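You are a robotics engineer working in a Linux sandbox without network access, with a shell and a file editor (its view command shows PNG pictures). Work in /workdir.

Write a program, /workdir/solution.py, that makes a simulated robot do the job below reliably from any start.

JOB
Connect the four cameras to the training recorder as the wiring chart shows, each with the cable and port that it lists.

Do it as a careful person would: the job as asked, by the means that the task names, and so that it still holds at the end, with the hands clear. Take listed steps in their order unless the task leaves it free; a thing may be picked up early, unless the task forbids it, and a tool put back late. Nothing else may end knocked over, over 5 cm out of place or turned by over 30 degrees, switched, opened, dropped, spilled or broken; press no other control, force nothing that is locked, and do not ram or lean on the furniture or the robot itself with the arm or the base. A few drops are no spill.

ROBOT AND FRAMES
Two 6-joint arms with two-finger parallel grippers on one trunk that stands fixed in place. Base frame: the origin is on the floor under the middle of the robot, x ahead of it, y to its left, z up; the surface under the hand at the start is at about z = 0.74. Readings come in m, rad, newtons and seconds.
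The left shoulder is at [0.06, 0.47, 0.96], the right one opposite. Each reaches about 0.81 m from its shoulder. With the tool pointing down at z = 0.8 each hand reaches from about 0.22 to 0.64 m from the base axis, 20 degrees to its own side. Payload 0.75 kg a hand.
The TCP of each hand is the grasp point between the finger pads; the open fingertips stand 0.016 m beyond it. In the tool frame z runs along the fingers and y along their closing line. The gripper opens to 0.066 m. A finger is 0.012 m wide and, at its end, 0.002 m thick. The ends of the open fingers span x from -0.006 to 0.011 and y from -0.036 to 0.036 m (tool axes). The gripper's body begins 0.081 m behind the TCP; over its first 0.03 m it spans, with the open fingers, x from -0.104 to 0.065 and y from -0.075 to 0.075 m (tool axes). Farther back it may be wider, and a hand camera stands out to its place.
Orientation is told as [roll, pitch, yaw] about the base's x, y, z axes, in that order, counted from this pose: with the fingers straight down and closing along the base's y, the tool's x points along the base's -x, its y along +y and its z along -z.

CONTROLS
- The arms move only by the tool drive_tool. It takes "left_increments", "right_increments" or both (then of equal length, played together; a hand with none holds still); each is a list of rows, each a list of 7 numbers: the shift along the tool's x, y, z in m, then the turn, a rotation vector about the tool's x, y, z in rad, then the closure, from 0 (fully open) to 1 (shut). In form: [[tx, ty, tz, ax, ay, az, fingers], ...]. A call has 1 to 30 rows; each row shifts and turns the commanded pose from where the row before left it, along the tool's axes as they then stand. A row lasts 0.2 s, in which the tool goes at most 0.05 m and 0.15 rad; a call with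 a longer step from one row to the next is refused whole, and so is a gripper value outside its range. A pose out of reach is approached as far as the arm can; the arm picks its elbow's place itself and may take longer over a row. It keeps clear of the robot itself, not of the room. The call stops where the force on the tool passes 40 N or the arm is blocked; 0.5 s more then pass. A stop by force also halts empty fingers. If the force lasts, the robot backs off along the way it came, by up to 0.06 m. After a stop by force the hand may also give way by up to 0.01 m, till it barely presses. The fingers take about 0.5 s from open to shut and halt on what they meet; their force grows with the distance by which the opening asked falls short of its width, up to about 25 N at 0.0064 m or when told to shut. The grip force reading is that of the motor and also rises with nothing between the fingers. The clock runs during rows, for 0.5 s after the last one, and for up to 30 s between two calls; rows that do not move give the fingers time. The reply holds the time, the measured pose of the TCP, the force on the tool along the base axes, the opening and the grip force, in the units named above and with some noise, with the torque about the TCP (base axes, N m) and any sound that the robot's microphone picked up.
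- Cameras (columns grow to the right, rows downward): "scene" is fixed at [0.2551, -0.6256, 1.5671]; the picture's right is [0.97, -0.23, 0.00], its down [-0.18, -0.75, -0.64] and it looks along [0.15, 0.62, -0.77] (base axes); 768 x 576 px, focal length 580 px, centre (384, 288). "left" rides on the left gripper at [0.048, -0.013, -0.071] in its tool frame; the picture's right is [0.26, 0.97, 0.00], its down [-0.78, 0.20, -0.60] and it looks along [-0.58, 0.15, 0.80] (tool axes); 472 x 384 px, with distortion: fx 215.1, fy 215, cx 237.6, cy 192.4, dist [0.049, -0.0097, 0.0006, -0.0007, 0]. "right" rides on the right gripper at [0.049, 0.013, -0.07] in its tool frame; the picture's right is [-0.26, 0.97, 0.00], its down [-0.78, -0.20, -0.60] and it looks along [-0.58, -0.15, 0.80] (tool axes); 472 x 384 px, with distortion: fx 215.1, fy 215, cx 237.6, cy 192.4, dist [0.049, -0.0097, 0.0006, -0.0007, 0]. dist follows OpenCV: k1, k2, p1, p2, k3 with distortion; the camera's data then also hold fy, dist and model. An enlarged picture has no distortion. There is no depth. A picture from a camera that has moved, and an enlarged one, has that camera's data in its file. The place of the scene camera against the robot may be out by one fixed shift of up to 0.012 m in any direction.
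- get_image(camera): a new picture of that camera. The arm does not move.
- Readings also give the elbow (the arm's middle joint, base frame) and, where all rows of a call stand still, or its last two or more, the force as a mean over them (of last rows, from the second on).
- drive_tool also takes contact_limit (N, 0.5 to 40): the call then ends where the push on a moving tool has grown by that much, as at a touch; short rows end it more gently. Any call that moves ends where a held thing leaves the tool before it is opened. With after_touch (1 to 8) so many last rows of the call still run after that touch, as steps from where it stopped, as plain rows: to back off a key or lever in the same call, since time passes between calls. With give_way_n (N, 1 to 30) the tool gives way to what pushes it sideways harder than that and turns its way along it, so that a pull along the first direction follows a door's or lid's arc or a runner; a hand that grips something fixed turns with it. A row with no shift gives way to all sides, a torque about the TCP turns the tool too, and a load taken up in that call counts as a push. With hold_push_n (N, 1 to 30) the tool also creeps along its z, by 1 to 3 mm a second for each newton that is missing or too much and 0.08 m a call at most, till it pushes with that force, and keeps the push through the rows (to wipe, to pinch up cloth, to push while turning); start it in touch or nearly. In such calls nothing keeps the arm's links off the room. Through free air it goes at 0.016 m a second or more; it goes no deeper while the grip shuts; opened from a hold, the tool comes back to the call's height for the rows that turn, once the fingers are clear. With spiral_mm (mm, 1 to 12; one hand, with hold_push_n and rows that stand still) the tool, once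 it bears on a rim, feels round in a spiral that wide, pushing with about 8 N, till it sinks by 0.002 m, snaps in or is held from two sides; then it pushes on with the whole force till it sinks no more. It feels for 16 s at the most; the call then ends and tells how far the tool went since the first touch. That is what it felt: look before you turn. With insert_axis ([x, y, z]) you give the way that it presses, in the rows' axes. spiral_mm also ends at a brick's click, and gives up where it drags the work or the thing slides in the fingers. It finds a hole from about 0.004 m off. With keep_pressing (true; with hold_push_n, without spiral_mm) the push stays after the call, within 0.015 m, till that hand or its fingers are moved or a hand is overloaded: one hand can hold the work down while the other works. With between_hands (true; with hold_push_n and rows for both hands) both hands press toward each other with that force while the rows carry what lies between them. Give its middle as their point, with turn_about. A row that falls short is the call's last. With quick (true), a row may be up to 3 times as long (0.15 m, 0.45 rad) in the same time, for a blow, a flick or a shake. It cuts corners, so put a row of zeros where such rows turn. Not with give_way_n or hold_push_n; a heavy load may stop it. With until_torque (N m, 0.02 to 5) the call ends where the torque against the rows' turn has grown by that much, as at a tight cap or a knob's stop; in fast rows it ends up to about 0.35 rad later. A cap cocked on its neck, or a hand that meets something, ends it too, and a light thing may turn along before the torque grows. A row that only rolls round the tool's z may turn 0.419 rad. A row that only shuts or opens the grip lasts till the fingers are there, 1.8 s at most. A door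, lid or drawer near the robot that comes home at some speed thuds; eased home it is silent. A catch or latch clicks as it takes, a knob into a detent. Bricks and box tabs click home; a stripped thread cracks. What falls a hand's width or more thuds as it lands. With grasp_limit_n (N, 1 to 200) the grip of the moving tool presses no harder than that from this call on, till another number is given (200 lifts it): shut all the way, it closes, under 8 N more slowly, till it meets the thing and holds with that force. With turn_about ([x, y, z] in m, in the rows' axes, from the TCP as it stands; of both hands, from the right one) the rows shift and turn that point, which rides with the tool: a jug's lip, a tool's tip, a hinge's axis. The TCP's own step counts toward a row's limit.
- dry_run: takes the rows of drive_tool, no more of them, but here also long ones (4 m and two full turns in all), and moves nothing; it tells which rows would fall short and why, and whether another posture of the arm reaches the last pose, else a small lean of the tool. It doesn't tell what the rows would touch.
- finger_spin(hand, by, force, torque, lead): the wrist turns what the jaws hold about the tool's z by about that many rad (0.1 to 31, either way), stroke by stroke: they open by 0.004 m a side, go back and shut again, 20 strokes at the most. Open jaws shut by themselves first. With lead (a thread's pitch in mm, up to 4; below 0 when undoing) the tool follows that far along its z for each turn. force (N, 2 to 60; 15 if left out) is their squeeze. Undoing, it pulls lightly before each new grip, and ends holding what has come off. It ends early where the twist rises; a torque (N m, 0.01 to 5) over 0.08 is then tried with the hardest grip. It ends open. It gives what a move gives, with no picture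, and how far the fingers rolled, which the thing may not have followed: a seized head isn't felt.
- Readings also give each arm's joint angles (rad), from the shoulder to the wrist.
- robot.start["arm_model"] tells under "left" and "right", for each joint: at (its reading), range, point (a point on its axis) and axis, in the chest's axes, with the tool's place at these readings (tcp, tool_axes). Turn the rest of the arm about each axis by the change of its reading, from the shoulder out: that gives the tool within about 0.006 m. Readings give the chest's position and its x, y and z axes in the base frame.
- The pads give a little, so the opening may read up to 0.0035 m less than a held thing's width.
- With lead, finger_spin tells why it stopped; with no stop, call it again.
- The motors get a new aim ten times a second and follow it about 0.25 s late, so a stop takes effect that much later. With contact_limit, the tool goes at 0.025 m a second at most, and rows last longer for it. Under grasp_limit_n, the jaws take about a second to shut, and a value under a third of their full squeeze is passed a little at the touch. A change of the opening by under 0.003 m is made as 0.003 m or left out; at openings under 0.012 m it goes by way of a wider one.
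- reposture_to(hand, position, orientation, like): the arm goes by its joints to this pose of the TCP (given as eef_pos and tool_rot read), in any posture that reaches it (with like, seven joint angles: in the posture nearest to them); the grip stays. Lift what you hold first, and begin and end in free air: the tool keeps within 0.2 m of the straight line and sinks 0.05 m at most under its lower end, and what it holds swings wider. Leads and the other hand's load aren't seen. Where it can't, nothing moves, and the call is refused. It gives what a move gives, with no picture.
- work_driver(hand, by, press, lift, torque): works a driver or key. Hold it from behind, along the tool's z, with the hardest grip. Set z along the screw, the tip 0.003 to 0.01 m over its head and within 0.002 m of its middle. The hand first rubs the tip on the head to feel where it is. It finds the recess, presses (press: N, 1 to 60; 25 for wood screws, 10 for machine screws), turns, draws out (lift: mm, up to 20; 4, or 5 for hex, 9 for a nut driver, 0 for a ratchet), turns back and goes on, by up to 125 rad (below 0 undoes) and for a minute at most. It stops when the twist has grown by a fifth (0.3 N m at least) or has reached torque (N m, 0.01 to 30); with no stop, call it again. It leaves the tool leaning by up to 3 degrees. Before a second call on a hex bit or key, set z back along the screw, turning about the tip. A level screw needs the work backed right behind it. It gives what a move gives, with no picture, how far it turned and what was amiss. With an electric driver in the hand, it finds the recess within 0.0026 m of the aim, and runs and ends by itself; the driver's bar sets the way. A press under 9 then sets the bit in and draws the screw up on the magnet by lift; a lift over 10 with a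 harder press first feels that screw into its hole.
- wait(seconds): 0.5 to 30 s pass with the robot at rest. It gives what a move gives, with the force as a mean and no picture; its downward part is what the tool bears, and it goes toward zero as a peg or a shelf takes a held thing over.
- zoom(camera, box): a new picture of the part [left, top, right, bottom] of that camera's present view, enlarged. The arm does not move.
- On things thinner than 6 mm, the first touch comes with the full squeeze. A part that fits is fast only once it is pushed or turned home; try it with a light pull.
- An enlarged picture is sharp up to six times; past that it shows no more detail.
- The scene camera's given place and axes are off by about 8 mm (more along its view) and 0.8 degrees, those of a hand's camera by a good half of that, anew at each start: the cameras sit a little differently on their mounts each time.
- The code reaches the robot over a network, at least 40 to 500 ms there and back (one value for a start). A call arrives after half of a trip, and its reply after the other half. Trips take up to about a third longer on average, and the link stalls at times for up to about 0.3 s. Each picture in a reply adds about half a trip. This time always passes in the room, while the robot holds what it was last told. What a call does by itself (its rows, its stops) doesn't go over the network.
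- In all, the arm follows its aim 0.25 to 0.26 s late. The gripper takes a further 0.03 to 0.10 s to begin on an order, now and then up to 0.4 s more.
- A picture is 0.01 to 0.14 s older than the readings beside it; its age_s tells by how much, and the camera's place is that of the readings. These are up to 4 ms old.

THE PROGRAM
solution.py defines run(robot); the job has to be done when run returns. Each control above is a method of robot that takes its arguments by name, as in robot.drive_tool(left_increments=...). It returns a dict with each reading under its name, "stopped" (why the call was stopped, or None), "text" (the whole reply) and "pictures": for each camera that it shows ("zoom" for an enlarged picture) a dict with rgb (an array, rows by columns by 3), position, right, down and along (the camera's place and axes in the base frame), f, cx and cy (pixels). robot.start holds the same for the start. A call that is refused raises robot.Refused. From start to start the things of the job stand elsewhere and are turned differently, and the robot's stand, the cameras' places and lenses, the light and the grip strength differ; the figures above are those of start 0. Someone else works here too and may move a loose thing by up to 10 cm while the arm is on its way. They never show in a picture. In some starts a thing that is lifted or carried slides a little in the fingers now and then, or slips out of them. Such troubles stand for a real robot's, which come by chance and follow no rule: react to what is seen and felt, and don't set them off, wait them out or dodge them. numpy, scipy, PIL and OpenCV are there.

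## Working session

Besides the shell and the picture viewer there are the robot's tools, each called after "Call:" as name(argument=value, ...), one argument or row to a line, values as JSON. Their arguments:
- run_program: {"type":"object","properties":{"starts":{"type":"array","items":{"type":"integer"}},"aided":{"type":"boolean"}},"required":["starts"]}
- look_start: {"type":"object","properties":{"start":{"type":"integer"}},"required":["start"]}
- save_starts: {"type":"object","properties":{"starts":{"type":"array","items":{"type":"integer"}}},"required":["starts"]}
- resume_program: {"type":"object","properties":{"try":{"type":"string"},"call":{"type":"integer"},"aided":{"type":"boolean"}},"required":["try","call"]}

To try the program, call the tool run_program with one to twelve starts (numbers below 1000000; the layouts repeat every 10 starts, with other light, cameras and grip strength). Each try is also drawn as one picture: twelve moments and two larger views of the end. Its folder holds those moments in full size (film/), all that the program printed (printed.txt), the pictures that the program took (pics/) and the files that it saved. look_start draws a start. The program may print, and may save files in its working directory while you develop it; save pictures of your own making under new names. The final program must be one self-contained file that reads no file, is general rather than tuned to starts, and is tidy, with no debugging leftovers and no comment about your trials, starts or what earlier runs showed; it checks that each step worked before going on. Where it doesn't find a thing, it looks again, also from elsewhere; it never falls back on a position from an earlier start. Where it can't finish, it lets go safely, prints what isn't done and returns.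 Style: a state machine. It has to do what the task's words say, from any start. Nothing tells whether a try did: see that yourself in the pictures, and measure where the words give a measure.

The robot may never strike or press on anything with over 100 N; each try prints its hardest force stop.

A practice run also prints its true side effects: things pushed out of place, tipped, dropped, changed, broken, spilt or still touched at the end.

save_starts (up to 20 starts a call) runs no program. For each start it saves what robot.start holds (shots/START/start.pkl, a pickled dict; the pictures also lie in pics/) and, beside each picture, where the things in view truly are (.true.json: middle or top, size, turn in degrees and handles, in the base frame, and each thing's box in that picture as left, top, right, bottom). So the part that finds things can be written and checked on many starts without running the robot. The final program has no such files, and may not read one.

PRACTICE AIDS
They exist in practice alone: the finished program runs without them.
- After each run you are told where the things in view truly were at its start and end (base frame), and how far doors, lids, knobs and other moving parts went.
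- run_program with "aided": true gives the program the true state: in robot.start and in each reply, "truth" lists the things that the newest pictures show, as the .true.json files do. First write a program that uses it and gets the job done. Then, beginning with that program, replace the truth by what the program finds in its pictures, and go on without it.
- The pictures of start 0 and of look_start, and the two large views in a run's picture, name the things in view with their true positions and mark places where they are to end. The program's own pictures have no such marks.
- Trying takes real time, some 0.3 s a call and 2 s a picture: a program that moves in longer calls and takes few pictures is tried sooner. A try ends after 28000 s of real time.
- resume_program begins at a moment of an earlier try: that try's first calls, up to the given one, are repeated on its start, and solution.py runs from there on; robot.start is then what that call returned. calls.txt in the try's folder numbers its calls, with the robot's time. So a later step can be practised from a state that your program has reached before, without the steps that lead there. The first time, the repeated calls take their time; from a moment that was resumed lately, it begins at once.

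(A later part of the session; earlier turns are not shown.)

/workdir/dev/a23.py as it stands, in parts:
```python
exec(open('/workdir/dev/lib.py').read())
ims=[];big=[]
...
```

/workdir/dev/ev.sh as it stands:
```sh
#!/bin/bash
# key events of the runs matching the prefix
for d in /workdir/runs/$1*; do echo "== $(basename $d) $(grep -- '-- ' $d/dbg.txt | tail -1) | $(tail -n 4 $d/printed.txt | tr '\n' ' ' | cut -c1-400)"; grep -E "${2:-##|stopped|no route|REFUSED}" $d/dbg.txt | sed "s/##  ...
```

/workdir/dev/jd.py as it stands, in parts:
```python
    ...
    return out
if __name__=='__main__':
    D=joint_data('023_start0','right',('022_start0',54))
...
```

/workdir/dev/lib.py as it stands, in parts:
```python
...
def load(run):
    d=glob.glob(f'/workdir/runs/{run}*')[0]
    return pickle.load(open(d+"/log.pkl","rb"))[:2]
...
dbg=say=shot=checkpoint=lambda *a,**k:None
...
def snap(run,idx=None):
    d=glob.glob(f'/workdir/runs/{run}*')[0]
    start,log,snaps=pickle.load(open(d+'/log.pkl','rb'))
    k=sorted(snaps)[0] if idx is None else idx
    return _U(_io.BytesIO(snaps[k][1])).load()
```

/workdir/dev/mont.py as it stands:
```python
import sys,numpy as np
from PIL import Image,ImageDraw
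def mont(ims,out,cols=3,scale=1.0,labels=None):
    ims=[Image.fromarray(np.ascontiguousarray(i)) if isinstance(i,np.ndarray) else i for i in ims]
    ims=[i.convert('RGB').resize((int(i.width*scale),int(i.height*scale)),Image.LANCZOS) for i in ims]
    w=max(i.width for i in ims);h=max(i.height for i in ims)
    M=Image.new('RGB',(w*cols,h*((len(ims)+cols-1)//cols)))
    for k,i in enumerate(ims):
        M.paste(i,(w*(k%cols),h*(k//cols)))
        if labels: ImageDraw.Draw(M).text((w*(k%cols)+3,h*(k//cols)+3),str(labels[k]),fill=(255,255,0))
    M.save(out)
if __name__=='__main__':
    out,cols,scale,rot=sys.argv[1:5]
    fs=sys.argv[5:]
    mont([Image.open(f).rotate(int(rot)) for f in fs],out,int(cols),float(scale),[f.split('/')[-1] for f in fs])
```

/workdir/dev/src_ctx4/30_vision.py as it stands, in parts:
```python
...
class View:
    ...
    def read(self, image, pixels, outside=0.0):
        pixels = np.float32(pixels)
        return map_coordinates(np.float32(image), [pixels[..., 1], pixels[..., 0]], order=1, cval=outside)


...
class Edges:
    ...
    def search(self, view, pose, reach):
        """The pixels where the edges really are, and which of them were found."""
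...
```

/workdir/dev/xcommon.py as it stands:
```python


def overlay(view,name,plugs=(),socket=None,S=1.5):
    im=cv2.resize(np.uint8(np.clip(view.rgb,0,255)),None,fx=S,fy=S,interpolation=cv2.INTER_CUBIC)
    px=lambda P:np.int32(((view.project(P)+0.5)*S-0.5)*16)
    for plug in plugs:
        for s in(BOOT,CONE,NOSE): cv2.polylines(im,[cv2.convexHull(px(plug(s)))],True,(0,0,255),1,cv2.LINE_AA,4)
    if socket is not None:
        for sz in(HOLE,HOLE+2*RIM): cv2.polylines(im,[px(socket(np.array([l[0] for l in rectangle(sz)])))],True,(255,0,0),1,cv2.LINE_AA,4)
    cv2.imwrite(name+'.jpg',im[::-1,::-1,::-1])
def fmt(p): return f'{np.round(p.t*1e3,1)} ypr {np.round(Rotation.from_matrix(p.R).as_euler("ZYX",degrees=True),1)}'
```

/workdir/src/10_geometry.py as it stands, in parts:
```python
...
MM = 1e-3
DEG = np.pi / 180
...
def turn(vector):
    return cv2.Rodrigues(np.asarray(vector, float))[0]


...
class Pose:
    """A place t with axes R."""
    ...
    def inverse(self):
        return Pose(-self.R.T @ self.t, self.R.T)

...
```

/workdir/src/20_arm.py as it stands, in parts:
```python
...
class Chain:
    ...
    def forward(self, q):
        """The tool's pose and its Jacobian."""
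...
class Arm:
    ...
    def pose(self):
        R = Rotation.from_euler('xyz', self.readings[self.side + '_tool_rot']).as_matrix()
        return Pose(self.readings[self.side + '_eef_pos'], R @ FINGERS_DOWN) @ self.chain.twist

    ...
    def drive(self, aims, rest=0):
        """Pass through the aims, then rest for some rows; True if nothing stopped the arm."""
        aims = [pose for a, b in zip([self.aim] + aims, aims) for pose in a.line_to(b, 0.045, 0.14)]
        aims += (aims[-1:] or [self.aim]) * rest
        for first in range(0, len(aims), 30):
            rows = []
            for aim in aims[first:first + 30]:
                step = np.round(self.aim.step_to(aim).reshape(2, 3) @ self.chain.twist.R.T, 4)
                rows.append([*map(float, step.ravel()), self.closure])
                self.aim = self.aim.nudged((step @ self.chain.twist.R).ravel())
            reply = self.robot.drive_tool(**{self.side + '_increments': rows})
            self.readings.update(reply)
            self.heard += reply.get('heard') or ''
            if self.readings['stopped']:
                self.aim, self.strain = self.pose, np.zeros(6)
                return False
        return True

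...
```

```bash
cd /workdir; dev/ev.sh 028_start0 '##|stopped|no route' 100 | sed 's/stopped in row.*//' | head -90
```

```text
== 028_start0 [919] -- finish t 1407 cpu 41 | Not done: the orange cable's recorder port is not connected. Not done: the green cable's camera is not connected. Not done: the green cable's recorder port is not connected. 
[49] pick purple camera right (25, 0, 0) direct [0.308 -0.052] 96 -7.7
[77] not home [0.7 4.3 -7.4]
[100] [stopped] 
[101] not home [9.7 -0.3 0.2]
[127] [stopped] 
[128] [stopped] 
[129] [stopped] 
[130] not home [13.9 0.2 0.7]
[139] give up
[139] lay down [270. 0. 745.5] ypr [105. 0. 0.]
[149] pick purple camera right (25, 0, 0) direct [0.272 0.001] 100 -17.8
[180] home purple camera [15.1 -0.2 0.1] face 1.7
[186] pick purple port right (25, 30, 0) direct [0.265 -0.198] 60 -14.7
[217] home purple port [16. 0.2 1. ] face 2.5
[224] pick red camera left (25, 0, 0) direct [0.301 0.125] -108 -7.5
[258] home red camera [14.4 1.5 1.6] face 0.7
[264] pick red port left (25, 0, 0) relay0 [0.286 0.215] -96 -14.2
[276] lay down [270. -40. 745.5] ypr [-90. 0. 0.]
[287] pick red port right (17, 0, 0) direct [0.282 -0.047] -84 -16.4
[316] [stopped] 
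[318] home red port [15.7 0.4 0.9] face 1.7
[325] pick orange camera left (25, 0, 17) relay0 [0.398 0.124] -88 -4.9
[336] lay down [310. -160. 745.5] ypr [-90. 0. 0.]
[347] pick orange camera right (25, 0, 0) direct [0.325 -0.163] -88 -20.1
[382] [stopped] 
[383] not home [12.5 1. 2.3]
[407] home orange camera [14.4 1.2 0.9] face 1.5
[413] pick orange port right (32, 15, 0) direct [0.454 -0.066] -48 -18.4
[415] pick orange port right (8, 0, -9) relay0 [0.421 -0.046] 152 -13.6
[418] pick orange port right (25, 30, 0) direct [0.455 -0.066] -48 -16.6
[423] setback
[429] pick orange port right (25, 30, 0) direct [0.454 -0.066] -48 -15.4
[431] pick orange port right (8, 0, -9) relay0 [0.418 -0.045] 156 -8.0
[434] pick orange port right (25, 30, 0) direct [0.456 -0.065] -44 -13.5
[436] setback
[442] pick orange port right (25, 30, 0) direct [0.455 -0.066] -48 -12.2
[444] pick orange port right (8, 0, -9) relay0 [0.418 -0.044] 156 -5.0
[447] pick orange port right (25, 15, 0) relay1 [0.455 -0.066] -48 -11.9
[450] tug 4 (25, 0, 0) [404.3 -21.8 745.5] ypr [-32. 0. 0.]
[457] setback
[465] pick orange port right (25, 30, 0) direct [0.454 -0.064] -48 -12.4
[467] pick orange port right (8, 0, -9) relay0 [0.419 -0.044] 156 -5.5
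[470] pick orange port right (25, 15, 0) relay1 [0.456 -0.063] -44 -11.5
[479] [stopped] 
[480] [stopped] 
[481] setback
[490] pick orange port left (25, 0, 0) relay1 [0.453 -0.061] -44 -12.8
[492] tug 1 (25, 0, 0) [433.2 -59.4 745.5] ypr [-44. 0. 0.]
[498] setback
[507] pick green port right (32, 0, 0) direct [0.402 -0.049] 92 -5.0
[510] pick green port left (25, 0, 0) direct [0.405 -0.073] -68 -6.3
[513] pick green port right (32, 0, 0) direct [0.392 -0.049] 92 -5.0
[516] pick green port left (25, 0, 0) direct [0.406 -0.074] -68 -6.2
[518] setback
[525] pick orange port right (-5, 15, 0) relay0 [0.433 -0.056] 164 -3.8
[527] setback
[534] pick orange port left (25, 0, 0) relay8 [0.453 -0.053] -36 -11.0
[536] tug 8 (25, 0, 0) [369. -25.2 745.5] ypr [-12. 0. 0.]
[543] lay down [310. -180. 745.5] ypr [-90. 0. 0.]
[554] pick orange port right (25, 0, 0) relay1 [0.423 -0.038] 64 -8.3
[556] pick orange port right (25, 0, 0) direct [0.423 -0.015] 28 -12.9
[560] setback
[566] pick orange port right (25, 0, 0) direct [0.416 -0.022] 52 -9.5
[570] setback
[576] pick orange port right (25, 0, 0) relay4 [0.413 -0.017] 52 -9.2
[578] tug 8 (25, 0, 0) [345.6 -80.7 745.5] ypr [28. 0. 0.]
[585] setback
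[593] pick orange port right (25, 0, 0) relay4 [0.421 -0.024] 48 -9.2
[595] tug 4 (25, 0, 0) [379.8 -55.4 745.5] ypr [32. 0. 0.]
[603] lay down [410. 60. 745.5] ypr [60. 0. 0.]
[613] pick orange port right (25, 0, 0) relay4 [0.427 -0.023] -8 -8.3
[615] pick orange port right (25, 0, 0) direct [0.432 -0.025] -36 -8.6
[617] pick orange port right (25, 0, 0) relay4 [0.421 -0.026] 28 -7.9
[619] tug 1 (25, 0, 0) [414.3 0.9 745.5] ypr [-20. 0. 0.]
[627] setback
[635] pick orange port right (25, 0, 0) direct [0.428 -0.025] 24 -8.2
[639] setback
[645] pick orange port right (25, 0, 0) relay4 [0.43 -0.031] 24 -5.3
[647] pick orange port right (8, 0, -9) relay0 [0.409 -0.02 ] 160 7.5
[649] pick orange port right (25, 0, 0) relay4 [0.423 -0.026] 4 -7.1
[651] tug 4 (25, 0, 0) [387.4 -62.3 745.5] ypr [28. 0. 0.]
[659] setback
[667] pick green port right (40, 0, 0) direct [0.343 -0.035] 92 -4.3
[678] setback
[686] pick orange port right (25, 0, 0) relay1 [0.42 -0.035] 24 -5.9
[688] tug 1 (25, 0, 0) [397.7 -35.7 745.5] ypr [44. 0. 0.]
[694] lay down [430. 60. 745.5] ypr [45. 0. 0.]
[704] pick orange port right (25, 0, 0) direct [0.42 0.048] 52 -20.5
[708] setback
```

```bash
cd /workdir; dev/ev.sh 028_start15 '##|stopped|no route' 100 | sed 's/stopped in row.*//' | head -100
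```

```text
== 028_start15 [908] -- finish t 1415 cpu 45 | Not done: the green cable's camera is not connected. Not done: the green cable's recorder port is not connected. Not done: the red cable's camera is not connected. Not done: the red cable's recorder port is not connected. 
[55] pick purple camera right (25, 0, 0) direct [0.411 -0.084] 72 -10.3
[86] [stopped] 
[87] [stopped] 
[88] [stopped] 
[89] not home [14.6 1.5 3.2]
[115] [stopped] 
[116] [stopped] 
[117] [stopped] 
[118] not home [13.7 2. 2. ]
[128] give up
[128] lay down [370. -60. 745.5] ypr [90. 0. 0.]
[138] pick purple camera right (25, 0, 0) direct [0.37 -0.048] 80 -20.3
[150] lay down [350. -20. 745.5] ypr [90. 0. 0.]
[160] pick purple camera right (25, 0, 0) direct [0.354 -0.041] 60 -19.2
[189] home purple camera [9.9 2.4 -0.9] face 1.3
[197] pick purple port right (25, 0, 0) relay4 [0.498 -0.293] 80 -13.9
[199] setback
[207] pick purple port right (32, -54, -9) relay0 [0.498 -0.292] 80 -13.8
[208] setback
[216] pick purple port right (25, 0, 0) relay8 [0.497 -0.294] 80 -13.4
[218] setback
[226] pick purple port right (17, -30, -17) relay0 [0.497 -0.293] 80 -11.8
[228] setback
[236] pick purple port right (17, -30, -17) relay0 [0.496 -0.293] 80 -8.8
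[238] setback
[247] pick red camera left (25, 0, 0) direct [0.34 0.169] -104 -8.5
[273] not home [1.2 0.4 -6.3]
[278] give up
[278] lay down [330. 100. 745.5] ypr [-105. 0. 0.]
[296] pick red camera left (25, 0, 0) direct [0.365 0.106] -92 -20.1
[320] not home [-1. 0.3 -5.4]
[337] not home [1.4 1.2 -2.5]
[354] not home [1. 0.4 -3.6]
[359] give up
[359] lay down [290. 80. 745.5] ypr [-105. 0. 0.]
[377] pick red camera left (25, 0, 0) direct [0.378 0.126] -52 -19.4
[401] not home [0.2 0.9 -5.2]
[419] [stopped] 
[420] [stopped] 
[421] [stopped] 
[422] not home [9. 1.3 0.8]
[445] not home [-0.7 -1.2 -9.6]
[460] not home [0. -0.3 -5.5]
[463] give up
[463] lay down [310. 80. 745.5] ypr [-75. 0. 0.]
[481] pick red camera left (25, 0, 0) direct [0.342 0.088] -76 -17.5
[505] not home [0.5 -1.4 -6.4]
[521] not home [-0.2 -1.7 -6.3]
[541] [stopped] 
[542] [stopped] 
[543] not home [9.5 3.6 0.2]
[563] not home [-0.4 0.2 -7.5]
[566] give up
[566] lay down [270. 60. 745.5] ypr [-90. 0. 0.]
[584] pick red port left (40, 0, 0) direct [0.288 0.242] 76 -13.2
[586] setback
[600] pick red port left (40, 0, 0) direct [0.288 0.242] 76 -10.1
[602] setback
[615] pick green camera right (25, 0, 0) relay0 [0.455 -0.024] 84 -8.4
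[626] lay down [350. 120. 745.5] ypr [90. 0. 0.]
[639] pick green camera left (25, 0, 0) direct [0.347 0.143] 88 -20.7
[670] [stopped] 
[671] not home [8.4 2.3 0.6]
[679] give up
[679] lay down [330. 160. 745.5] ypr [90. 0. 0.]
[697] pick green port left (25, 0, 0) direct [0.462 0.061] 16 -21.6
[727] [stopped] 
[728] [stopped] 
[729] not home [9.8 1.9 -0.2]
[750] not home [4.7 1.2 -1.2]
[768] [stopped] 
[769] [stopped] 
[770] [stopped] 
[771] [stopped] 
[772] not home [11. 2.6 -0.8]
[797] [stopped] 
[799] not home [9.9 2.3 -0.3]
[806] give up
[806] lay down [450. 0. 745.5] ypr [0. 0. 0.]
[824] pick green camera left (25, 0, 0) direct [0.473 0.013] 12 -22.8
[850] not home [0.8 -1.9 2.2]
[867] not home [0.6 -0.3 -3.5]
[887] [stopped] 
[888] [stopped] 
[889] [stopped] 
[890] [stopped] 
[891] not home [12.6 1.9 0.4]
[902] give up
[902] lay down [450. 20. 745.5] ypr [15. 0. 0.]
```

```bash
cd /workdir; f(){ grep -E "\] (enter|shove|socket|held|##)" runs/$1/dbg.txt | awk -F'[][]' -v a=$2 -v b=$3 '$2>=a&&$2<=b' | sed "s/  */ /g; s/\[ /[/g" | cut -c1-135; }; f 028_start0 60 180 | grep -v "shove -"; echo; f 028_start15 66 90; f 028_start15 170 190
```

```text
[62] held 163 0.91 [-0.1 -0.1 1.1] ypr [-0.2 -0.2 -1.6] w 0.0129
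[65] held 97 0.99 [0.1 -0.1 0.9] ypr [0.3 -0.6 -1.4] w 0.0129
[65] socket 0.92 59 1.0 [464.8 -408.4 774.4] ypr [-0.9 0.4 0.7] tip [-38.2 3. -12.3]
[67] socket 0.96 63 1.0 [465.5 -409.3 774.8] ypr [-1. -0.2 0.7] tip [-15.1 6.4 -5.2]
[74] enter [-4.3 -0.7 2.8] [0. 0.3 3. ] [0.9 0.6 3.5] [2.3 0.7 0.4] [1.3 1.3 -1.7] [1.3 1.4 -3. ] [0.7 1.1 -6.7]
[75] shove 5 True [1.1 2.6 -6.9] [-21.5, -2.3, 9.6]
[76] shove 8 False [1.3 2.4 -7.1] [-19.2, -2.8, 4.2]
[77] ## not home [0.7 4.3 -7.4]
[82] held 103 0.96 [0.2 -0.3 1.7] ypr [-0.1 -4.1 -0.6] w 0.0129
[82] socket 0.98 59 1.0 [464.5 -408.3 774.8] ypr [-1. -0.4 0.8] tip [-24.2 7.1 -0.6]
[84] socket 0.96 63 1.0 [465.8 -410.2 774.6] ypr [-1. -0.9 0.6] tip [-15.9 5.6 -4.6]
[89] enter [-4. 0.4 4. ] [0.4 0.6 3.2] [1.4 0.6 3.5] [2.1 -0.5 0.7] [4.1 0.6 -0.3]
[90] shove 5 True [5.4 0.5 0. ] [-16.1, -3.0, 2.0]
[91] shove 8 False [5.6 0.3 0.1] [-17.1, -2.8, -2.0]
[92] shove 11 False [6.1 0.1 0.1] [-19.3, -2.1, -0.9]
[93] shove 14 False [8. 0. 0.7] [-25.2, -3.6, -2.4]
[94] shove 5 True [8.6 0.2 0.4] [-18.9, -3.0, 5.8]
[95] shove 8 False [8.9 -0. 0.4] [-18.9, -1.8, 1.5]
[96] shove 11 False [9. -0.1 0.3] [-23.7, -1.3, -0.3]
[97] shove 14 False [9.1 -0.1 0.4] [-26.7, -1.4, 0.8]
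[98] shove 17 False [9.4 -0.3 0.3] [-34.4, -3.1, -0.4]
[99] shove 20 False [9.7 -0.4 0.3] [-33.4, -1.7, 2.0]
[100] shove 23 False [9.9 -0.3 0.1] [-0.7, 0.4, 5.3]
[101] ## not home [9.7 -0.3 0.2]
[111] held 106 0.98 [0.3 -0.1 1.9] ypr [0.8 -6.1 -0.1] w 0.0129
[111] socket 0.97 60 1.0 [465.7 -409.2 775. ] ypr [-1. -1. 0.6] tip [-23.7 2.7 -0.5]
[113] socket 0.96 63 1.0 [465.7 -409.5 774.8] ypr [-0.9 -1. 0.4] tip [-11.9 3.7 -0.9]
[119] enter [-2.4 0. 4.3] [-0. 0.3 3.3] [1.6 -0.5 3.7] [1.8 1.5 1.4] [2.1 -0.9 -1.1] [5.2 0.4 -0.9]
[120] shove 5 True [7.8 0.4 -0.6] [-15.7, -2.4, 0.9]
[121] shove 5 True [8.5 0.4 -0.9] [-21.1, -2.8, 2.8]
[122] shove 8 False [8.9 0.2 -0.8] [-17.8, -0.5, 2.0]
[123] shove 11 False [9.4 0. -0.6] [-23.7, -1.7, -2.8]
[124] shove 14 False [10.1 0.1 -0.7] [-25.4, -2.6, -2.5]
[125] shove 17 False [10.5 0.1 0.1] [-34.6, -2.9, -2.2]
[126] shove 20 False [10.9 0. 0.2] [-38.9, -2.1, -2.3]
[127] shove 23 False [11.8 -0.1 0.1] [-0.1, 0.1, 3.1]
[128] shove 26 False [12.8 -0.1 0. ] [0.2, 0.2, 1.9]
[129] shove 29 False [13.9 0.2 0.6] [-0.2, 0.1, 0.8]
[130] ## not home [13.9 0.2 0.7]
[139] held 99 0.98 [-1.5 -0.2 1.4] ypr [0.2 -7.8 -0.2] w 0.0129
[139] ## give up
[139] ## lay down [270. 0. 745.5] ypr [105. 0. 0.]
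[149] ## pick the purple cable's camera right (25, 0, 0) direct [0.272 0.001] 100 -17.8
[161] held 144 0.8 [-1.2 -0.2 -0.3] ypr [-0.5 0.6 -1.3] w 0.0129
[164] held 102 1.0 [-0.2 -0.3 -1.1] ypr [0.3 -0.5 -1. ] w 0.0129
[164] socket 0.94 55 1.0 [462.9 -407.5 773.3] ypr [-0.9 0.6 0.7] tip [-33.8 1.3 -8.6]
[166] socket 0.95 63 1.0 [465.4 -408.7 774.6] ypr [-1. -0.2 0.8] tip [-14.4 4.7 -4.8]
[171] enter [-3.6 -2.2 3.9] [-1. -1. 2.5] [1.7 -0.6 3.8] [2.4 0.6 0.9] [3.5 -0.2 -0.6]
[172] shove 5 True [6.5 -0.5 -0.3] [-14.1, -3.4, 3.8]
[173] shove 5 True [8.3 -0. -0.6] [-16.2, -2.5, 3.2]
[174] shove 5 True [9.4 -0.4 -0.3] [-19.7, -2.2, 5.3]
[175] shove 8 False [9.5 -0.5 -0.2] [-17.7, -2.1, 2.6]
[176] shove 11 False [10. -0.5 -0.2] [-21.5, -2.8, 2.8]
[177] shove 14 False [11.2 -0.4 -0.2] [-21.7, -3.3, 0.8]
[178] shove 17 False [13. -0.3 0.1] [-27.9, -4.2, -1.2]
[179] shove 20 False [15.3 -0.4 0.4] [-29.6, -4.0, -2.1]
[180] ## home the purple cable's camera [15.1 -0.2 0.1] face 1.7

[68] held 149 0.88 [-0.4 -0. 1.2] ypr [-0.1 -2.2 1.4] w 0.013
[71] held 98 1.0 [-1. 0.2 1.5] ypr [0.2 -2.1 1.3] w 0.013
[71] socket 0.97 47 1.0 [515.1 -370.6 773.1] ypr [-1.8 0.3 2.4] tip [-30.3 0. -7. ]
[73] socket 0.96 63 1.0 [514.3 -368.9 773.2] ypr [-2.1 0.1 2.5] tip [-11.1 2. -3.6]
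[77] enter [-2.7 -0.1 6. ] [0.2 -2.1 3.5] [0.7 -0.8 3.4] [2.4 1. 0.5]
[78] shove 5 True [4.7 1. 0.3] [-17.4, -2.4, 1.7]
[79] shove 5 True [6.8 1. 0.5] [-17.0, -1.6, 1.6]
[80] shove 5 True [8. 1. 0.4] [-20.6, -3.7, 3.4]
[81] shove 8 False [8.2 1. 0.5] [-18.2, -1.6, 1.1]
[82] shove 11 False [8.5 1.2 0.5] [-20.3, -2.1, -0.6]
[83] shove 14 False [9.5 1.3 1. ] [-21.0, -1.2, -0.3]
[84] shove 17 False [10.3 1.3 1.2] [-29.3, -3.3, -0.4]
[85] shove 20 False [11.6 1.7 1.8] [-37.8, -3.8, -2.2]
[86] shove 23 False [12.3 1.3 2. ] [-2.1, -1.4, 1.7]
[87] shove 26 False [12.3 1.4 2. ] [-3.1, -1.9, 1.4]
[88] shove 29 False [14.8 1.5 3.1] [-0.4, -0.4, 3.9]
[89] ## not home [14.6 1.5 3.2]
[171] held 100 0.63 [2.2 0. 0.3] ypr [0.2 -1.1 0.2] w 0.013
[174] held 69 0.7 [1.7 0.2 0.6] ypr [0.3 -1. 0.4] w 0.013
[174] socket 0.97 43 1.0 [514.9 -370.9 773.2] ypr [-1.7 0.3 2.4] tip [-28.9 0.1 -4.2]
[176] socket 0.95 52 1.0 [514.5 -369.9 773.2] ypr [-1.9 0.3 2.5] tip [-13.4 1.3 -6.2]
[180] enter [-4.6 0. 1.6] [-0.1 -0.2 1.4] [1.3 -0.5 2.2] [3.9 1.6 0.4]
[181] shove 5 True [6.2 1.7 0.4] [-19.5, -4.5, -0.1]
[182] shove 5 True [7.5 1.7 0.3] [-20.3, -3.2, 1.2]
[183] shove 5 True [9.4 2.2 0.4] [-23.5, -3.6, 3.5]
[184] shove 5 True [10.1 2. 0. ] [-26.6, -5.7, 6.1]
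[185] shove 8 False [10.4 2.1 0.2] [-24.6, -5.5, 1.2]
[186] shove 11 False [11.3 2.1 0.7] [-29.2, -5.1, -1.2]
[187] shove 14 False [12.9 2.4 1.1] [-29.8, -4.4, 0.3]
[188] shove 17 False [13.6 2.7 0.9] [-38.6, -6.4, 0.8]
[189] ## home the purple cable's camera [9.9 2.4 -0.9] face 1.3
```

```bash
cd /workdir; f(){ grep -E "\] (enter|shove|socket|held|##)" runs/$1/dbg.txt | awk -F'[][]' -v a=$2 -v b=$3 '$2>=a&&$2<=b' | sed "s/  */ /g; s/\[ /[/g" | cut -c1-135| grep -v "shove -"; }; f 028_start0 203 217 ; f 028_start0 305 318; f 028_start0 366 407; echo; f 028_start15 258 345; f 028_start15 655 671;  f 028_start15 712 729
```

```text
[207] enter [-3.6 -0.4 5.1] [1.2 0.4 3.3] [2.5 0.2 4.6] [2.6 0.4 1.8] [4. -0.2 -0.9]
[208] shove 5 True [7.2 -0.1 -0.8] [-9.0, -4.9, 1.6]
[209] shove 5 True [9.9 0. -0.9] [-16.3, -16.2, 1.8]
[210] shove 5 True [10.9 0.2 -1. ] [-18.9, -17.4, 3.2]
[211] shove 8 False [11.1 0.1 -0.8] [-13.8, -10.7, -2.7]
[212] shove 11 False [11.5 0.2 -0. ] [-19.3, -11.5, -3.1]
[213] shove 14 False [13.1 0.1 0.2] [-21.2, -12.9, -7.2]
[214] shove 17 False [13.5 0.1 0.5] [-21.5, -9.6, -4.1]
[215] shove 20 False [14.3 -0.1 0.8] [-23.6, -8.4, -6.4]
[216] shove 23 False [15.6 -0.2 1.3] [-28.5, -12.2, -6.0]
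[217] ## home the purple cable's recorder port [16. 0.2 1. ] face 2.5
[307] enter [-3.9 -1.2 1.5] [1.1 0.3 3.6] [1.7 -0.1 3.3] [3.3 -0.3 -0. ]
[308] shove 5 True [5.5 -0.1 -0.5] [-15.2, -12.9, 0.6]
[309] shove 5 True [7.5 0.1 -0.5] [-17.5, -14.2, 0.5]
[310] shove 5 True [8.8 0.2 -0.4] [-18.7, -16.9, 2.0]
[311] shove 8 False [8.9 0.3 -0.3] [-16.9, -13.0, -2.3]
[312] shove 11 False [9.7 0.2 -0.3] [-12.0, -0.8, -2.0]
[313] shove 14 False [10.9 -0.2 -0.2] [-17.9, -6.4, -3.8]
[314] shove 17 False [11.1 -0.2 -0.2] [-27.5, -12.8, -3.5]
[315] shove 20 False [12.1 -0.2 0.1] [-31.0, -14.1, -3.6]
[316] shove 23 False [13.1 0.3 0. ] [0.3, 2.1, 2.4]
[317] shove 26 False [15.7 -0.1 1.2] [-27.3, -3.0, -10.2]
[318] ## home the red cable's recorder port [15.7 0.4 0.9] face 1.7
[371] enter [-4.1 -1.3 0.7] [-1. -1. 2.5] [1.3 0. 4.1] [1.1 1.3 3.8] [1.4 -1.1 2.3] [1.7 1.8 1.6] [2.7 0.3 0.5]
[372] shove 5 True [4.9 0.5 0.8] [-10.7, -5.0, 1.2]
[373] shove 5 True [6.5 0.5 0.7] [-12.1, -4.5, -0.4]
[374] shove 5 True [7.2 0.6 0.9] [-12.5, -4.1, 0.0]
[375] shove 8 False [8. 0.7 1.3] [-12.4, -4.9, -1.2]
[376] shove 11 False [9.6 0.8 2. ] [-16.6, -2.3, -1.4]
[377] shove 14 False [10.4 0.8 2. ] [-21.5, -5.1, -1.2]
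[378] shove 17 False [10.8 0.8 2.1] [-25.0, -4.7, 0.3]
[379] shove 20 False [11.5 0.9 2.3] [-30.0, -3.9, 0.7]
[380] shove 23 False [11.8 0.9 2. ] [-32.5, -6.0, 1.4]
[381] shove 26 False [12.1 1.1 2.1] [-36.5, -9.9, -3.4]
[382] shove 29 False [12.7 1.1 2.3] [-0.2, 2.3, 2.6]
[383] ## not home [12.5 1. 2.3]
[393] held 101 0.99 [0.2 -0.3 -0.2] ypr [-0.4 8.2 -0.4] w 0.0129
[393] socket 0.97 59 1.0 [459. -274.1 769.8] ypr [-0.3 0.1 0.7] tip [-27.9 4.6 -5.5]
[395] socket 0.96 41 1.0 [459.3 -274.1 770. ] ypr [-0.3 0.1 0.6] tip [-12. 3.5 -1. ]
[400] enter [-3.7 -0.8 2.6] [1.3 0.8 4.3] [1.5 1. 4.1] [2.1 -0.2 1.3] [4.3 1. 0.3]
[401] shove 5 True [7.6 1.1 0.5] [-11.9, -4.9, 2.7]
[402] shove 5 True [9.8 1.3 0.4] [-18.0, -7.3, 6.0]
[403] shove 5 True [11.1 1.3 0.5] [-17.3, -4.7, 6.9]
[404] shove 5 True [11.6 1.3 0.4] [-21.5, -7.4, 10.1]
[405] shove 8 False [12.4 1.1 0.6] [-16.0, -4.4, 3.2]
[406] shove 11 False [13.9 1.1 0.9] [-19.0, -3.9, 3.1]
[407] ## home the orange cable's camera [14.4 1.2 0.9] face 1.5

[258] held 135 0.76 [-0.9 -0. -0.3] ypr [0.2 2.6 0.5] w 0.013
[261] held 106 0.97 [-0.7 -0.1 -0.5] ypr [-0.4 2.3 0.4] w 0.013
[261] socket 0.97 42 1.0 [511.1 362.1 773.8] ypr [-3.1 -2.4 1.7] tip [-15.7 3.2 -4.1]
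[263] socket 0.95 61 1.0 [513.5 362.7 774.3] ypr [-3.4 -1.7 1.3] tip [-12.8 -5.5 -4. ]
[270] enter [-4. -0.6 3.7] [0.5 0.9 3.9] [1.2 0.7 4.1] [0.9 -2.1 0.7] [0.8 0.1 -1.6] [1.2 0. -3.2] [1.4 0.1 -6.3]
[271] shove 5 True [1.4 0.1 -6.4] [-24.3, 4.3, 11.1]
[272] shove 8 False [2.3 0.8 -5.9] [-17.5, 2.0, 6.0]
[273] ## not home [1.2 0.4 -6.3]
[278] held 114 0.9 [-2.1 -0.2 2.5] ypr [-0.2 -7.2 -0.5] w 0.013
[278] ## give up
[278] ## lay down [330. 100. 745.5] ypr [-105. 0. 0.]
[296] ## pick the red cable's camera left (25, 0, 0) direct [0.365 0.106] -92 -20.1
[307] held 168 0.89 [-1.4 -0. 1.2] ypr [0.1 -3. 1.3] w 0.013
[310] held 101 0.93 [-1.4 -0.1 1.1] ypr [-0.4 -3.1 1.2] w 0.013
[310] socket 0.96 69 1.0 [515.3 365.7 775.4] ypr [-3.4 -1.9 1.8] tip [-20.1 -1.8 -4.8]
[312] socket 0.96 71 1.0 [515.8 367. 775.2] ypr [-3.6 -1.5 1.6] tip [-11.3 -4.6 -3.8]
[317] enter [-2.7 -0.3 4.7] [0.2 -0.1 2.7] [0.3 -0. 2.6] [-0.4 -1.2 -0.8] [-0. -0.1 -4.8]
[318] shove 5 True [0.1 -0. -4.9] [-22.2, 5.0, 4.5]
[319] shove 8 False [0. 0.1 -4.9] [-18.6, 2.9, -0.1]
[320] ## not home [-1. 0.3 -5.4]
[325] held 106 0.95 [-1.5 -0.1 1.2] ypr [-0.1 -3.2 0.8] w 0.013
[325] socket 0.96 63 1.0 [516.3 366.1 775.7] ypr [-3.8 -1.4 1.5] tip [-25.2 -5.7 -2.9]
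[327] socket 0.97 71 1.0 [515.6 367.5 775.1] ypr [-4.2 -1. 1.6] tip [-11.2 -6.2 -3.5]
[334] enter [-3.3 -0.6 4.2] [-0.3 -0. 2. ] [0.3 0.4 2.9] [0.6 -0. -0.5] [1.3 0.7 -2. ] [1.5 0.7 -2.4] [1.5 0.9 -2.6]
[335] shove 5 True [1.4 1.2 -2.6] [-22.7, 4.1, 7.7]
[336] shove 8 False [1.5 1.3 -2.5] [-20.7, 3.3, 1.0]
[337] ## not home [1.4 1.2 -2.5]
[342] held 113 0.95 [-1.3 0.1 1.8] ypr [0.4 -6.2 -0.1] w 0.013
[342] socket 0.97 59 1.0 [516.1 366.7 775.5] ypr [-4.1 -1.1 1.5] tip [-25.8 -4.6 -0.7]
[344] socket 0.97 71 1.0 [516.6 369.3 775.1] ypr [-4.2 -1.4 1.7] tip [-12.2 -5.7 -2.9]
[655] held 108 1.0 [0.2 0. 0.4] ypr [0.3 -1.8 -2.3] w 0.013
[655] socket 0.97 64 1.0 [515.2 230. 776.4] ypr [-3.5 -2.1 1.4] tip [-24.6 -1.4 -5.4]
[657] socket 0.96 49 1.0 [515.5 231.5 776. ] ypr [-3.6 -2. 1.4] tip [-10.2 -5. -2.4]
[662] enter [-4.1 -0.3 3.3] [0.3 -0.5 2.3] [0.3 -0.6 2.8] [1.1 1.9 -0.5] [3.7 1. -0.5]
[663] shove 5 True [6.1 1.6 -0.4] [-15.5, 7.0, 1.2]
[664] shove 5 True [7. 1.3 -0.6] [-19.2, 8.5, 2.1]
[665] shove 8 False [7.2 1.4 -0.5] [-16.1, 5.5, -3.3]
[666] shove 11 False [7.3 1.6 -0.3] [-23.1, 10.5, -4.3]
[667] shove 14 False [7.5 1.7 -0. ] [-26.1, 9.1, -3.7]
[668] shove 17 False [7.9 1.9 0.2] [-31.1, 9.9, -2.9]
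[669] shove 20 False [8.2 2.2 0.4] [-37.1, 12.7, -4.6]
[670] shove 23 False [8.6 2.1 0.6] [1.5, -3.0, 2.6]
[671] ## not home [8.4 2.3 0.6]
[713] held 107 0.99 [-0.6 0.1 0.2] ypr [-0.4 -3.5 -0. ] w 0.013
[713] socket 0.92 148 1.0 [514.5 51.4 778.7] ypr [-3.1 -4.5 1.2] tip [-25.8 -5.6 -3.1]
[715] socket 0.92 113 1.0 [514.8 52.2 778.1] ypr [-2.9 -4.7 1.4] tip [-12. -5. -1.4]
[719] enter [-2.8 0.6 4.9] [1.4 -0.1 3.2] [1.9 -0.5 3.8] [3.8 1.5 -1.7]
[720] shove 5 True [5.8 1.7 -1.7] [-17.2, 16.4, 1.4]
[721] shove 5 True [7.7 1.7 -1.8] [-19.3, 16.6, 2.1]
[722] shove 5 True [8.2 1.5 -2.1] [-24.3, 19.0, 3.0]
[723] shove 8 False [8.3 1.6 -1.9] [-21.4, 16.0, -3.3]
[724] shove 11 False [9.1 1.8 -1.6] [-22.2, 14.2, -4.0]
[725] shove 14 False [9.5 2. -0.9] [-32.1, 21.1, -5.7]
[726] shove 17 False [9.6 2. -0.9] [-32.2, 18.9, -6.3]
[727] shove 20 False [10. 1.8 -0.5] [4.7, -5.6, 2.5]
[728] shove 23 False [10.1 1.4 -0.3] [5.2, -6.3, 2.5]
[729] ## not home [9.8 1.9 -0.2]
```

```bash
cd /workdir; cat > dev/ba.py <<'EOF'
exec(open('/workdir/dev/lib.py').read())
import re
from scipy.optimize import least_squares
def looks(run):
    start,log=load(run); job=snap(run); H={h.side:h for h in job.hands}
    rd=dict(start); R=[]
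    for e in log:
        if e[0]=='drive_tool': rd={**rd,**e[3]}
        R.append(rd)
    out=[]; name=None
    for l in open(glob.glob(f'/workdir/runs/{run}*')[0]+'/dbg.txt'):
        i=int(l[1:l.index(']')])
        m=re.search(r"## pick (the .*?(camera|port)) ",l)
        if m: name=m.group(1)
        items=[]
        m=re.search(r"\] socket \S+ (\d+) (\S+) \[(.*?)\]",l)
        if m and float(m.group(2))>0.8: items=[(name,m.group(3),'a')]
        if '] near ' in l: items=[(a,b,'n') for a,b in re.findall(r"\(\"(.*?)\", '\[(.*?)\]",l)]
        for n,p,kind in items:
            side=log[i-1][2]['camera']; h=H[side]; h.readings=R[i-1]
            p=np.array(p.split(),float)*MM
            out.append((side,n,kind,i,h.joints,h.pose.inverse(p),p))
    return out,H
if __name__=='__main__':
  for run in sys.argv[1:]:
    L,H=looks(run)
    for side in H:
        D=[d for d in L if d[0]==side]; names=sorted({d[1] for d in D}); ch=H[side].chain
        def res(x,use):
            E=Pose(x[4:7]*MM,turn(x[7:10]*DEG)); dq=np.r_[0,x[:4]*DEG,0]*use
            P=np.array([(ch.forward(d[4]+dq)[0]@E)(d[5]) for d in D])
            for n in names:
                k=[d[1]==n for d in D]; P[k]-=P[k].mean(0)
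            return np.r_[P.ravel()/MM,x[:4]/2*0.5,x[4:7]/3*0.5,x[7:10]/1*0.5]
        r0=res(np.zeros(10),0)[:-10].reshape(-1,3)
        s=least_squares(res,np.zeros(10),args=(1,),loss='soft_l1'); r=s.fun[:-10].reshape(-1,3)
        print(run,side,len(D),'rms before',r0.std(0),'after',r.std(0),'dq',s.x[:4],'E',s.x[4:])
        if os.environ.get('V')==side:
            for d,a,b in zip(D,r0,r): print(d[3],d[1][4:8],d[1][-4:],d[2],np.round(d[4]/DEG),a,b)
EOF
V=left python3 dev/ba.py 028_start15 | cut -c1-170 | head -60;  python3 dev/ba.py 028_start0 027_start15 | cut -c1-170
```

```text
028_start15 left 47 rms before [1.5 1.6 0.4] after [0.3 0.2 0.2] dq [ 1.4 -1.4  3.5  1.3] E [ 1.9  1.7 -1.9 -0.8  0.9  0.1]
44 red  mera n [ 24.  13. 119. -50.  28.  79.] [7.4 5.  0.2] [ 0.3  0.2 -1. ]
46 gree mera n [ 37.  24. 107. -47.  28.  73.] [ 1.9  1.2 -0.3] [-0.2  0.1 -0. ]
48 purp port n [ 52.  41.  79. -41.  46.  76.] [-2.6 -0.1 -1. ] [0.3 0.1 0.1]
48 gree port n [ 52.  41.  79. -41.  46.  76.] [-0.  -0.7  0.5] [-0.2 -0.1  0.4]
50 oran port n [ 57.  52.  56. -35.  57.  72.] [0. 0. 0.] [0. 0. 0.]
50 red  port n [ 57.  52.  56. -35.  57.  72.] [0. 0. 0.] [0. 0. 0.]
50 purp port n [ 57.  52.  56. -35.  57.  72.] [2.6 0.1 1. ] [-0.3 -0.1 -0.1]
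261 red  mera a [ 18.  23. 127. -78.   9.  88.] [-4.1 -2.9 -1.2] [-1.  -0.2  0.2]
263 red  mera a [ 19.  24. 125. -72.  10.  83.] [-1.7 -2.3 -0.7] [ 0.1 -0.1  0.3]
310 red  mera a [ 17.  23. 123. -32.  12.  42.] [0.1 0.7 0.4] [-0.2 -0.   0. ]
312 red  mera a [ 17.  24. 120. -27.  14.  38.] [0.6 2.  0.2] [-0.4 -0.2 -0.1]
325 red  mera a [ 18.  22. 123. -28.  13.  39.] [1.1 1.1 0.7] [0.3 0.1 0.1]
327 red  mera a [ 17.  24. 120. -23.  15.  33.] [0.4 2.5 0.1] [-0.7 -0.1 -0.2]
342 red  mera a [ 17.  22. 123. -24.  14.  34.] [0.9 1.7 0.5] [ 0.   0.1 -0.1]
344 red  mera a [ 17.  25. 117. -17.  20.  25.] [1.4 4.3 0.1] [-0.3  0.   0. ]
391 red  mera a [ 18.  23. 125. -49.  10.  61.] [-0.8 -1.5 -0.3] [ 0.1 -0.3 -0.2]
393 red  mera a [ 18.  24. 122. -38.  11.  49.] [0.2 0.4 0.1] [-0.1 -0.1 -0.1]
406 red  mera a [ 18.  22. 125. -39.  11.  51.] [ 0.3 -0.5  0.4] [ 0.2 -0.   0. ]
408 red  mera a [ 17.  24. 121. -30.  12.  40.] [1.3 2.3 0.4] [0.5 0.9 0.1]
434 red  mera a [ 18.  22. 124. -43.  11.  54.] [ 0.1 -0.3  0.2] [0.2 0.  0.1]
436 red  mera a [ 19.  23. 123. -54.  11.  65.] [-0.2 -0.7 -0.2] [0.3 0.1 0.2]
450 red  mera a [ 20.  22. 126. -63.  10.  74.] [-1.  -2.6 -0.3] [ 0.3 -0.3  0.3]
452 red  mera a [ 19.  24. 123. -54.  11.  64.] [-0.3 -0.9 -0.3] [0.2 0.  0. ]
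495 red  mera a [ 17.  22. 126. -63.   8.  73.] [-2.8 -2.3 -0.2] [-0.6 -0.   0.5]
497 red  mera a [ 18.  23. 124. -51.   9.  63.] [-1.  -1.2 -0. ] [-0.3 -0.1  0.2]
510 red  mera a [ 19.  22. 126. -53.   9.  64.] [-0.8 -2.  -0.1] [ 0.2 -0.  -0. ]
512 red  mera a [ 18.  23. 124. -46.   9.  57.] [-0.2 -0.9 -0.1] [ 0.4 -0.1 -0.1]
526 red  mera a [ 19.  22. 126. -48.  10.  60.] [-0.2 -1.5 -0. ] [ 0.3 -0.  -0.1]
528 red  mera a [ 18.  24. 123. -42.  10.  52.] [ 0.1 -0.  -0.1] [ 0.2  0.2 -0.2]
553 red  mera a [ 18.  22. 125. -47.  10.  57.] [-0.3 -1.2  0.2] [0.2 0.  0.1]
555 red  mera a [ 18.  23. 121. -29.  13.  39.] [0.7 1.3 0.3] [-0.1 -0.1 -0. ]
655 gree mera a [ 38.  30. 109. -40.  28.  67.] [-0.6 -1.9  0.3] [ 0.1  0.  -0.1]
657 gree mera a [ 37.  32. 105. -37.  28.  61.] [-0.3 -0.4 -0.1] [-0.2 -0.  -0.1]
713 gree port a [ 53.  48.  71. -28.  47.  66.] [-0.2 -0.8  0.5] [ 0.1  0.1 -0.1]
715 gree port a [ 52.  50.  68. -27.  49.  63.] [ 0.1  0.  -0.1] [ 0.1 -0.1 -0. ]
739 gree port a [ 53.  49.  70. -28.  48.  66.] [-0.1 -0.6  0.4] [-0.1 -0.1 -0.1]
741 gree port a [ 52.  50.  67. -26.  49.  61.] [-0.   0.7 -0.4] [-0.   0.2 -0. ]
756 gree port a [ 53.  48.  71. -27.  47.  63.] [-0.2 -0.6  0.5] [0.2 0.1 0.1]
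758 gree port a [ 52.  50.  68. -26.  49.  62.] [-0.   0.2 -0.4] [ 0.  -0.2 -0.2]
782 gree port a [ 53.  49.  69. -26.  49.  63.] [ 0.1 -0.2  0.2] [-0.   0.1 -0.2]
784 gree port a [ 51.  51.  64. -20.  52.  55.] [ 0.4  1.6 -0.8] [-0.  -0.   0.1]
838 gree mera a [ 37.  30. 108. -33.  27.  58.] [-0.5 -0.6  0.1] [ 0.2  0.2 -0.2]
840 gree mera a [ 35.  31. 105. -30.  28.  55.] [-0.2  0.6 -0. ] [-0.   0.   0.1]
855 gree mera a [ 36.  30. 108. -31.  26.  57.] [-0.4 -1.   0.3] [ 0.3 -0.3  0. ]
857 gree mera a [ 35.  31. 105. -28.  28.  53.] [ 0.   0.7 -0.1] [-0.1 -0.1  0. ]
872 gree mera a [ 36.  30. 107. -30.  27.  56.] [-0.3 -0.6  0.3] [ 0.2 -0.1  0. ]
874 gree mera a [ 35.  32. 103. -23.  31.  47.] [ 0.2  2.  -0.1] [-0.2  0.2  0.2]
028_start15 right 13 rms before [0.6 2.1 0.6] after [0.2 0.1 0.1] dq [ 0.1 -0.5 -3.9  0.3] E [-0.4  0.3 -0.  -0.4 -0.2  0.5]
028_start0 left 10 rms before [1.1 0.3 0.5] after [0.1 0.1 0.1] dq [ 0.6 -0.7 -0.2  1.4] E [ 0.2  0.1 -1.  -0.9  0.4 -0.6]
028_start0 right 24 rms before [1.8 1.  1.4] after [0.4 0.2 0.4] dq [ 1.1 -0.3 -0.7  1.4] E [ 2.6  1.3  1.1 -0.3  0.4 -0.1]
027_start15 left 14 rms before [1.3 1.1 0.5] after [0.2 0.2 0.2] dq [ 0.8 -0.3  3.2  1.3] E [ 0.8  0.3  0.2 -0.4  0.1 -0.4]
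027_start15 right 16 rms before [1.6 1.6 1.5] after [0.8 0.2 0.3] dq [ 1.5  0.1 -3.8  0.6] E [-1.   0.7 -0.2 -0.3 -0.3  1. ]
```

```bash
cd /workdir; cat dev/jd.py | head -40; python3 - <<'EOF'
import pickle
s,log,_=pickle.load(open('/workdir/runs/028_start15/log.pkl','rb'))
print({k:v for k,v in log[724][3].items() if k!='pictures'}); print(log[724][2])
EOF
```

```text
exec(open('/workdir/dev/lib.py').read())
def joint_data(run,side,prefix=None):
    """per drive call of that side: index, aim joints per row, final q, force"""
    start,log=load(run)
    if prefix: log=load(prefix[0])[1][:prefix[1]]+log
    rd=dict(start); a=Arm(None,side,rd); aim=a.pose; out=[]; qa=a.joints
    for i,(n,_,k,r) in enumerate(log):
        if n=='zoom': continue
        rd.update(r); rows=k.get(side+'_increments')
        A=[]
        for row in rows or []:
            aim=aim.nudged(np.array(row[:6])); s=a.chain.solve(aim,qa)
            if s is None: s=a.chain.solve(aim,a.joints)
            qa=s if s is not None else qa; A.append(qa)
        if r.get('stopped'): aim=a.pose
        if rows: out.append(dict(i=i+1,A=np.array(A),q=a.joints,F=np.array(r[side+'_ft_force']),M=np.array(r[side+'_moment']),J=a.chain.forward(a.joints)[1],t=r['time_s'],stopped=r.get('stopped'),pose=a.pose,w=a.width))
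    return out
if __name__=='__main__':
    D=joint_data('023_start0','right',('022_start0',54))
    np.set_printoptions(precision=0,suppress=True,linewidth=220,formatter={'float':lambda x:f'{x:4.0f}'})
    prev=None
    for d in D:
        if 70<d['i']<125:
            tau=d['J'].T@np.r_[d['F'],d['M']]
            print(d['i'],'dq',(d['q']-prev['q'])*1e3,'daim',(d['A'][-1]-prev['A'][-1])*1e3,'lastaim',(d['A'][-1]-d['A'][max(-3,-len(d['A']))])*1e3,'lead',(d['A'][-1]-d['q'])*1e3,'tau*10',tau*10)
        prev=d
    print(np.round(D[-5]['q'],2).tolist()); print((D[-5]['J'][:3]*1e3))
{'stopped': None, 'time_s': 1146.5, 'left_eef_pos': [0.4957, 0.0546, 0.7902], 'left_tool_rot': [0.056, -0.447, -0.096], 'left_ft_force': [-32.1, 21.1, -5.7], 'left_moment': [-0.15, 0.11, -0.11], 'left_width': 0.013, 'left_grip_force': 27.2, 'left_joint angles': [0.876, 0.909, 0.0, 1.101, -0.454, 0.897, 1.035], 'left_elbow': [0.2351, 0.2602, 1.098], 'right_eef_pos': [0.2667, -0.4017, 1.0837], 'right_tool_rot': [-0.007, 0.007, -0.105], 'right_ft_force': [1.8, 1.5, 0.8], 'right_moment': [0.01, -0.01, -0.02], 'right_width': 0.0655, 'right_grip_force': 0.0, 'right_joint angles': [0.323, -0.457, 0.0, 1.934, -0.003, 1.674, 0.426], 'right_elbow': [-0.0149, -0.4949, 1.2551], "left joints allow a turn about the tool's z of": [4.014, -1.92], 'chest position': [-0.0001, 0.0001, 0.9599], 'chest axes': [[1.0, 0.0, 0.0002], [0.0, 1.0, 0.0], [-0.0002, 0.0, 1.0]], 'stops so far': '12, the hardest at 40 N'}
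{'left_increments': [[-0.007, 0.0028, -0.0011, 0.0023, -0.0097, -0.0032, 1.0], [-0.0, -0.0, 0.0, -0.0, -0.0, -0.0, 1.0]]}
```

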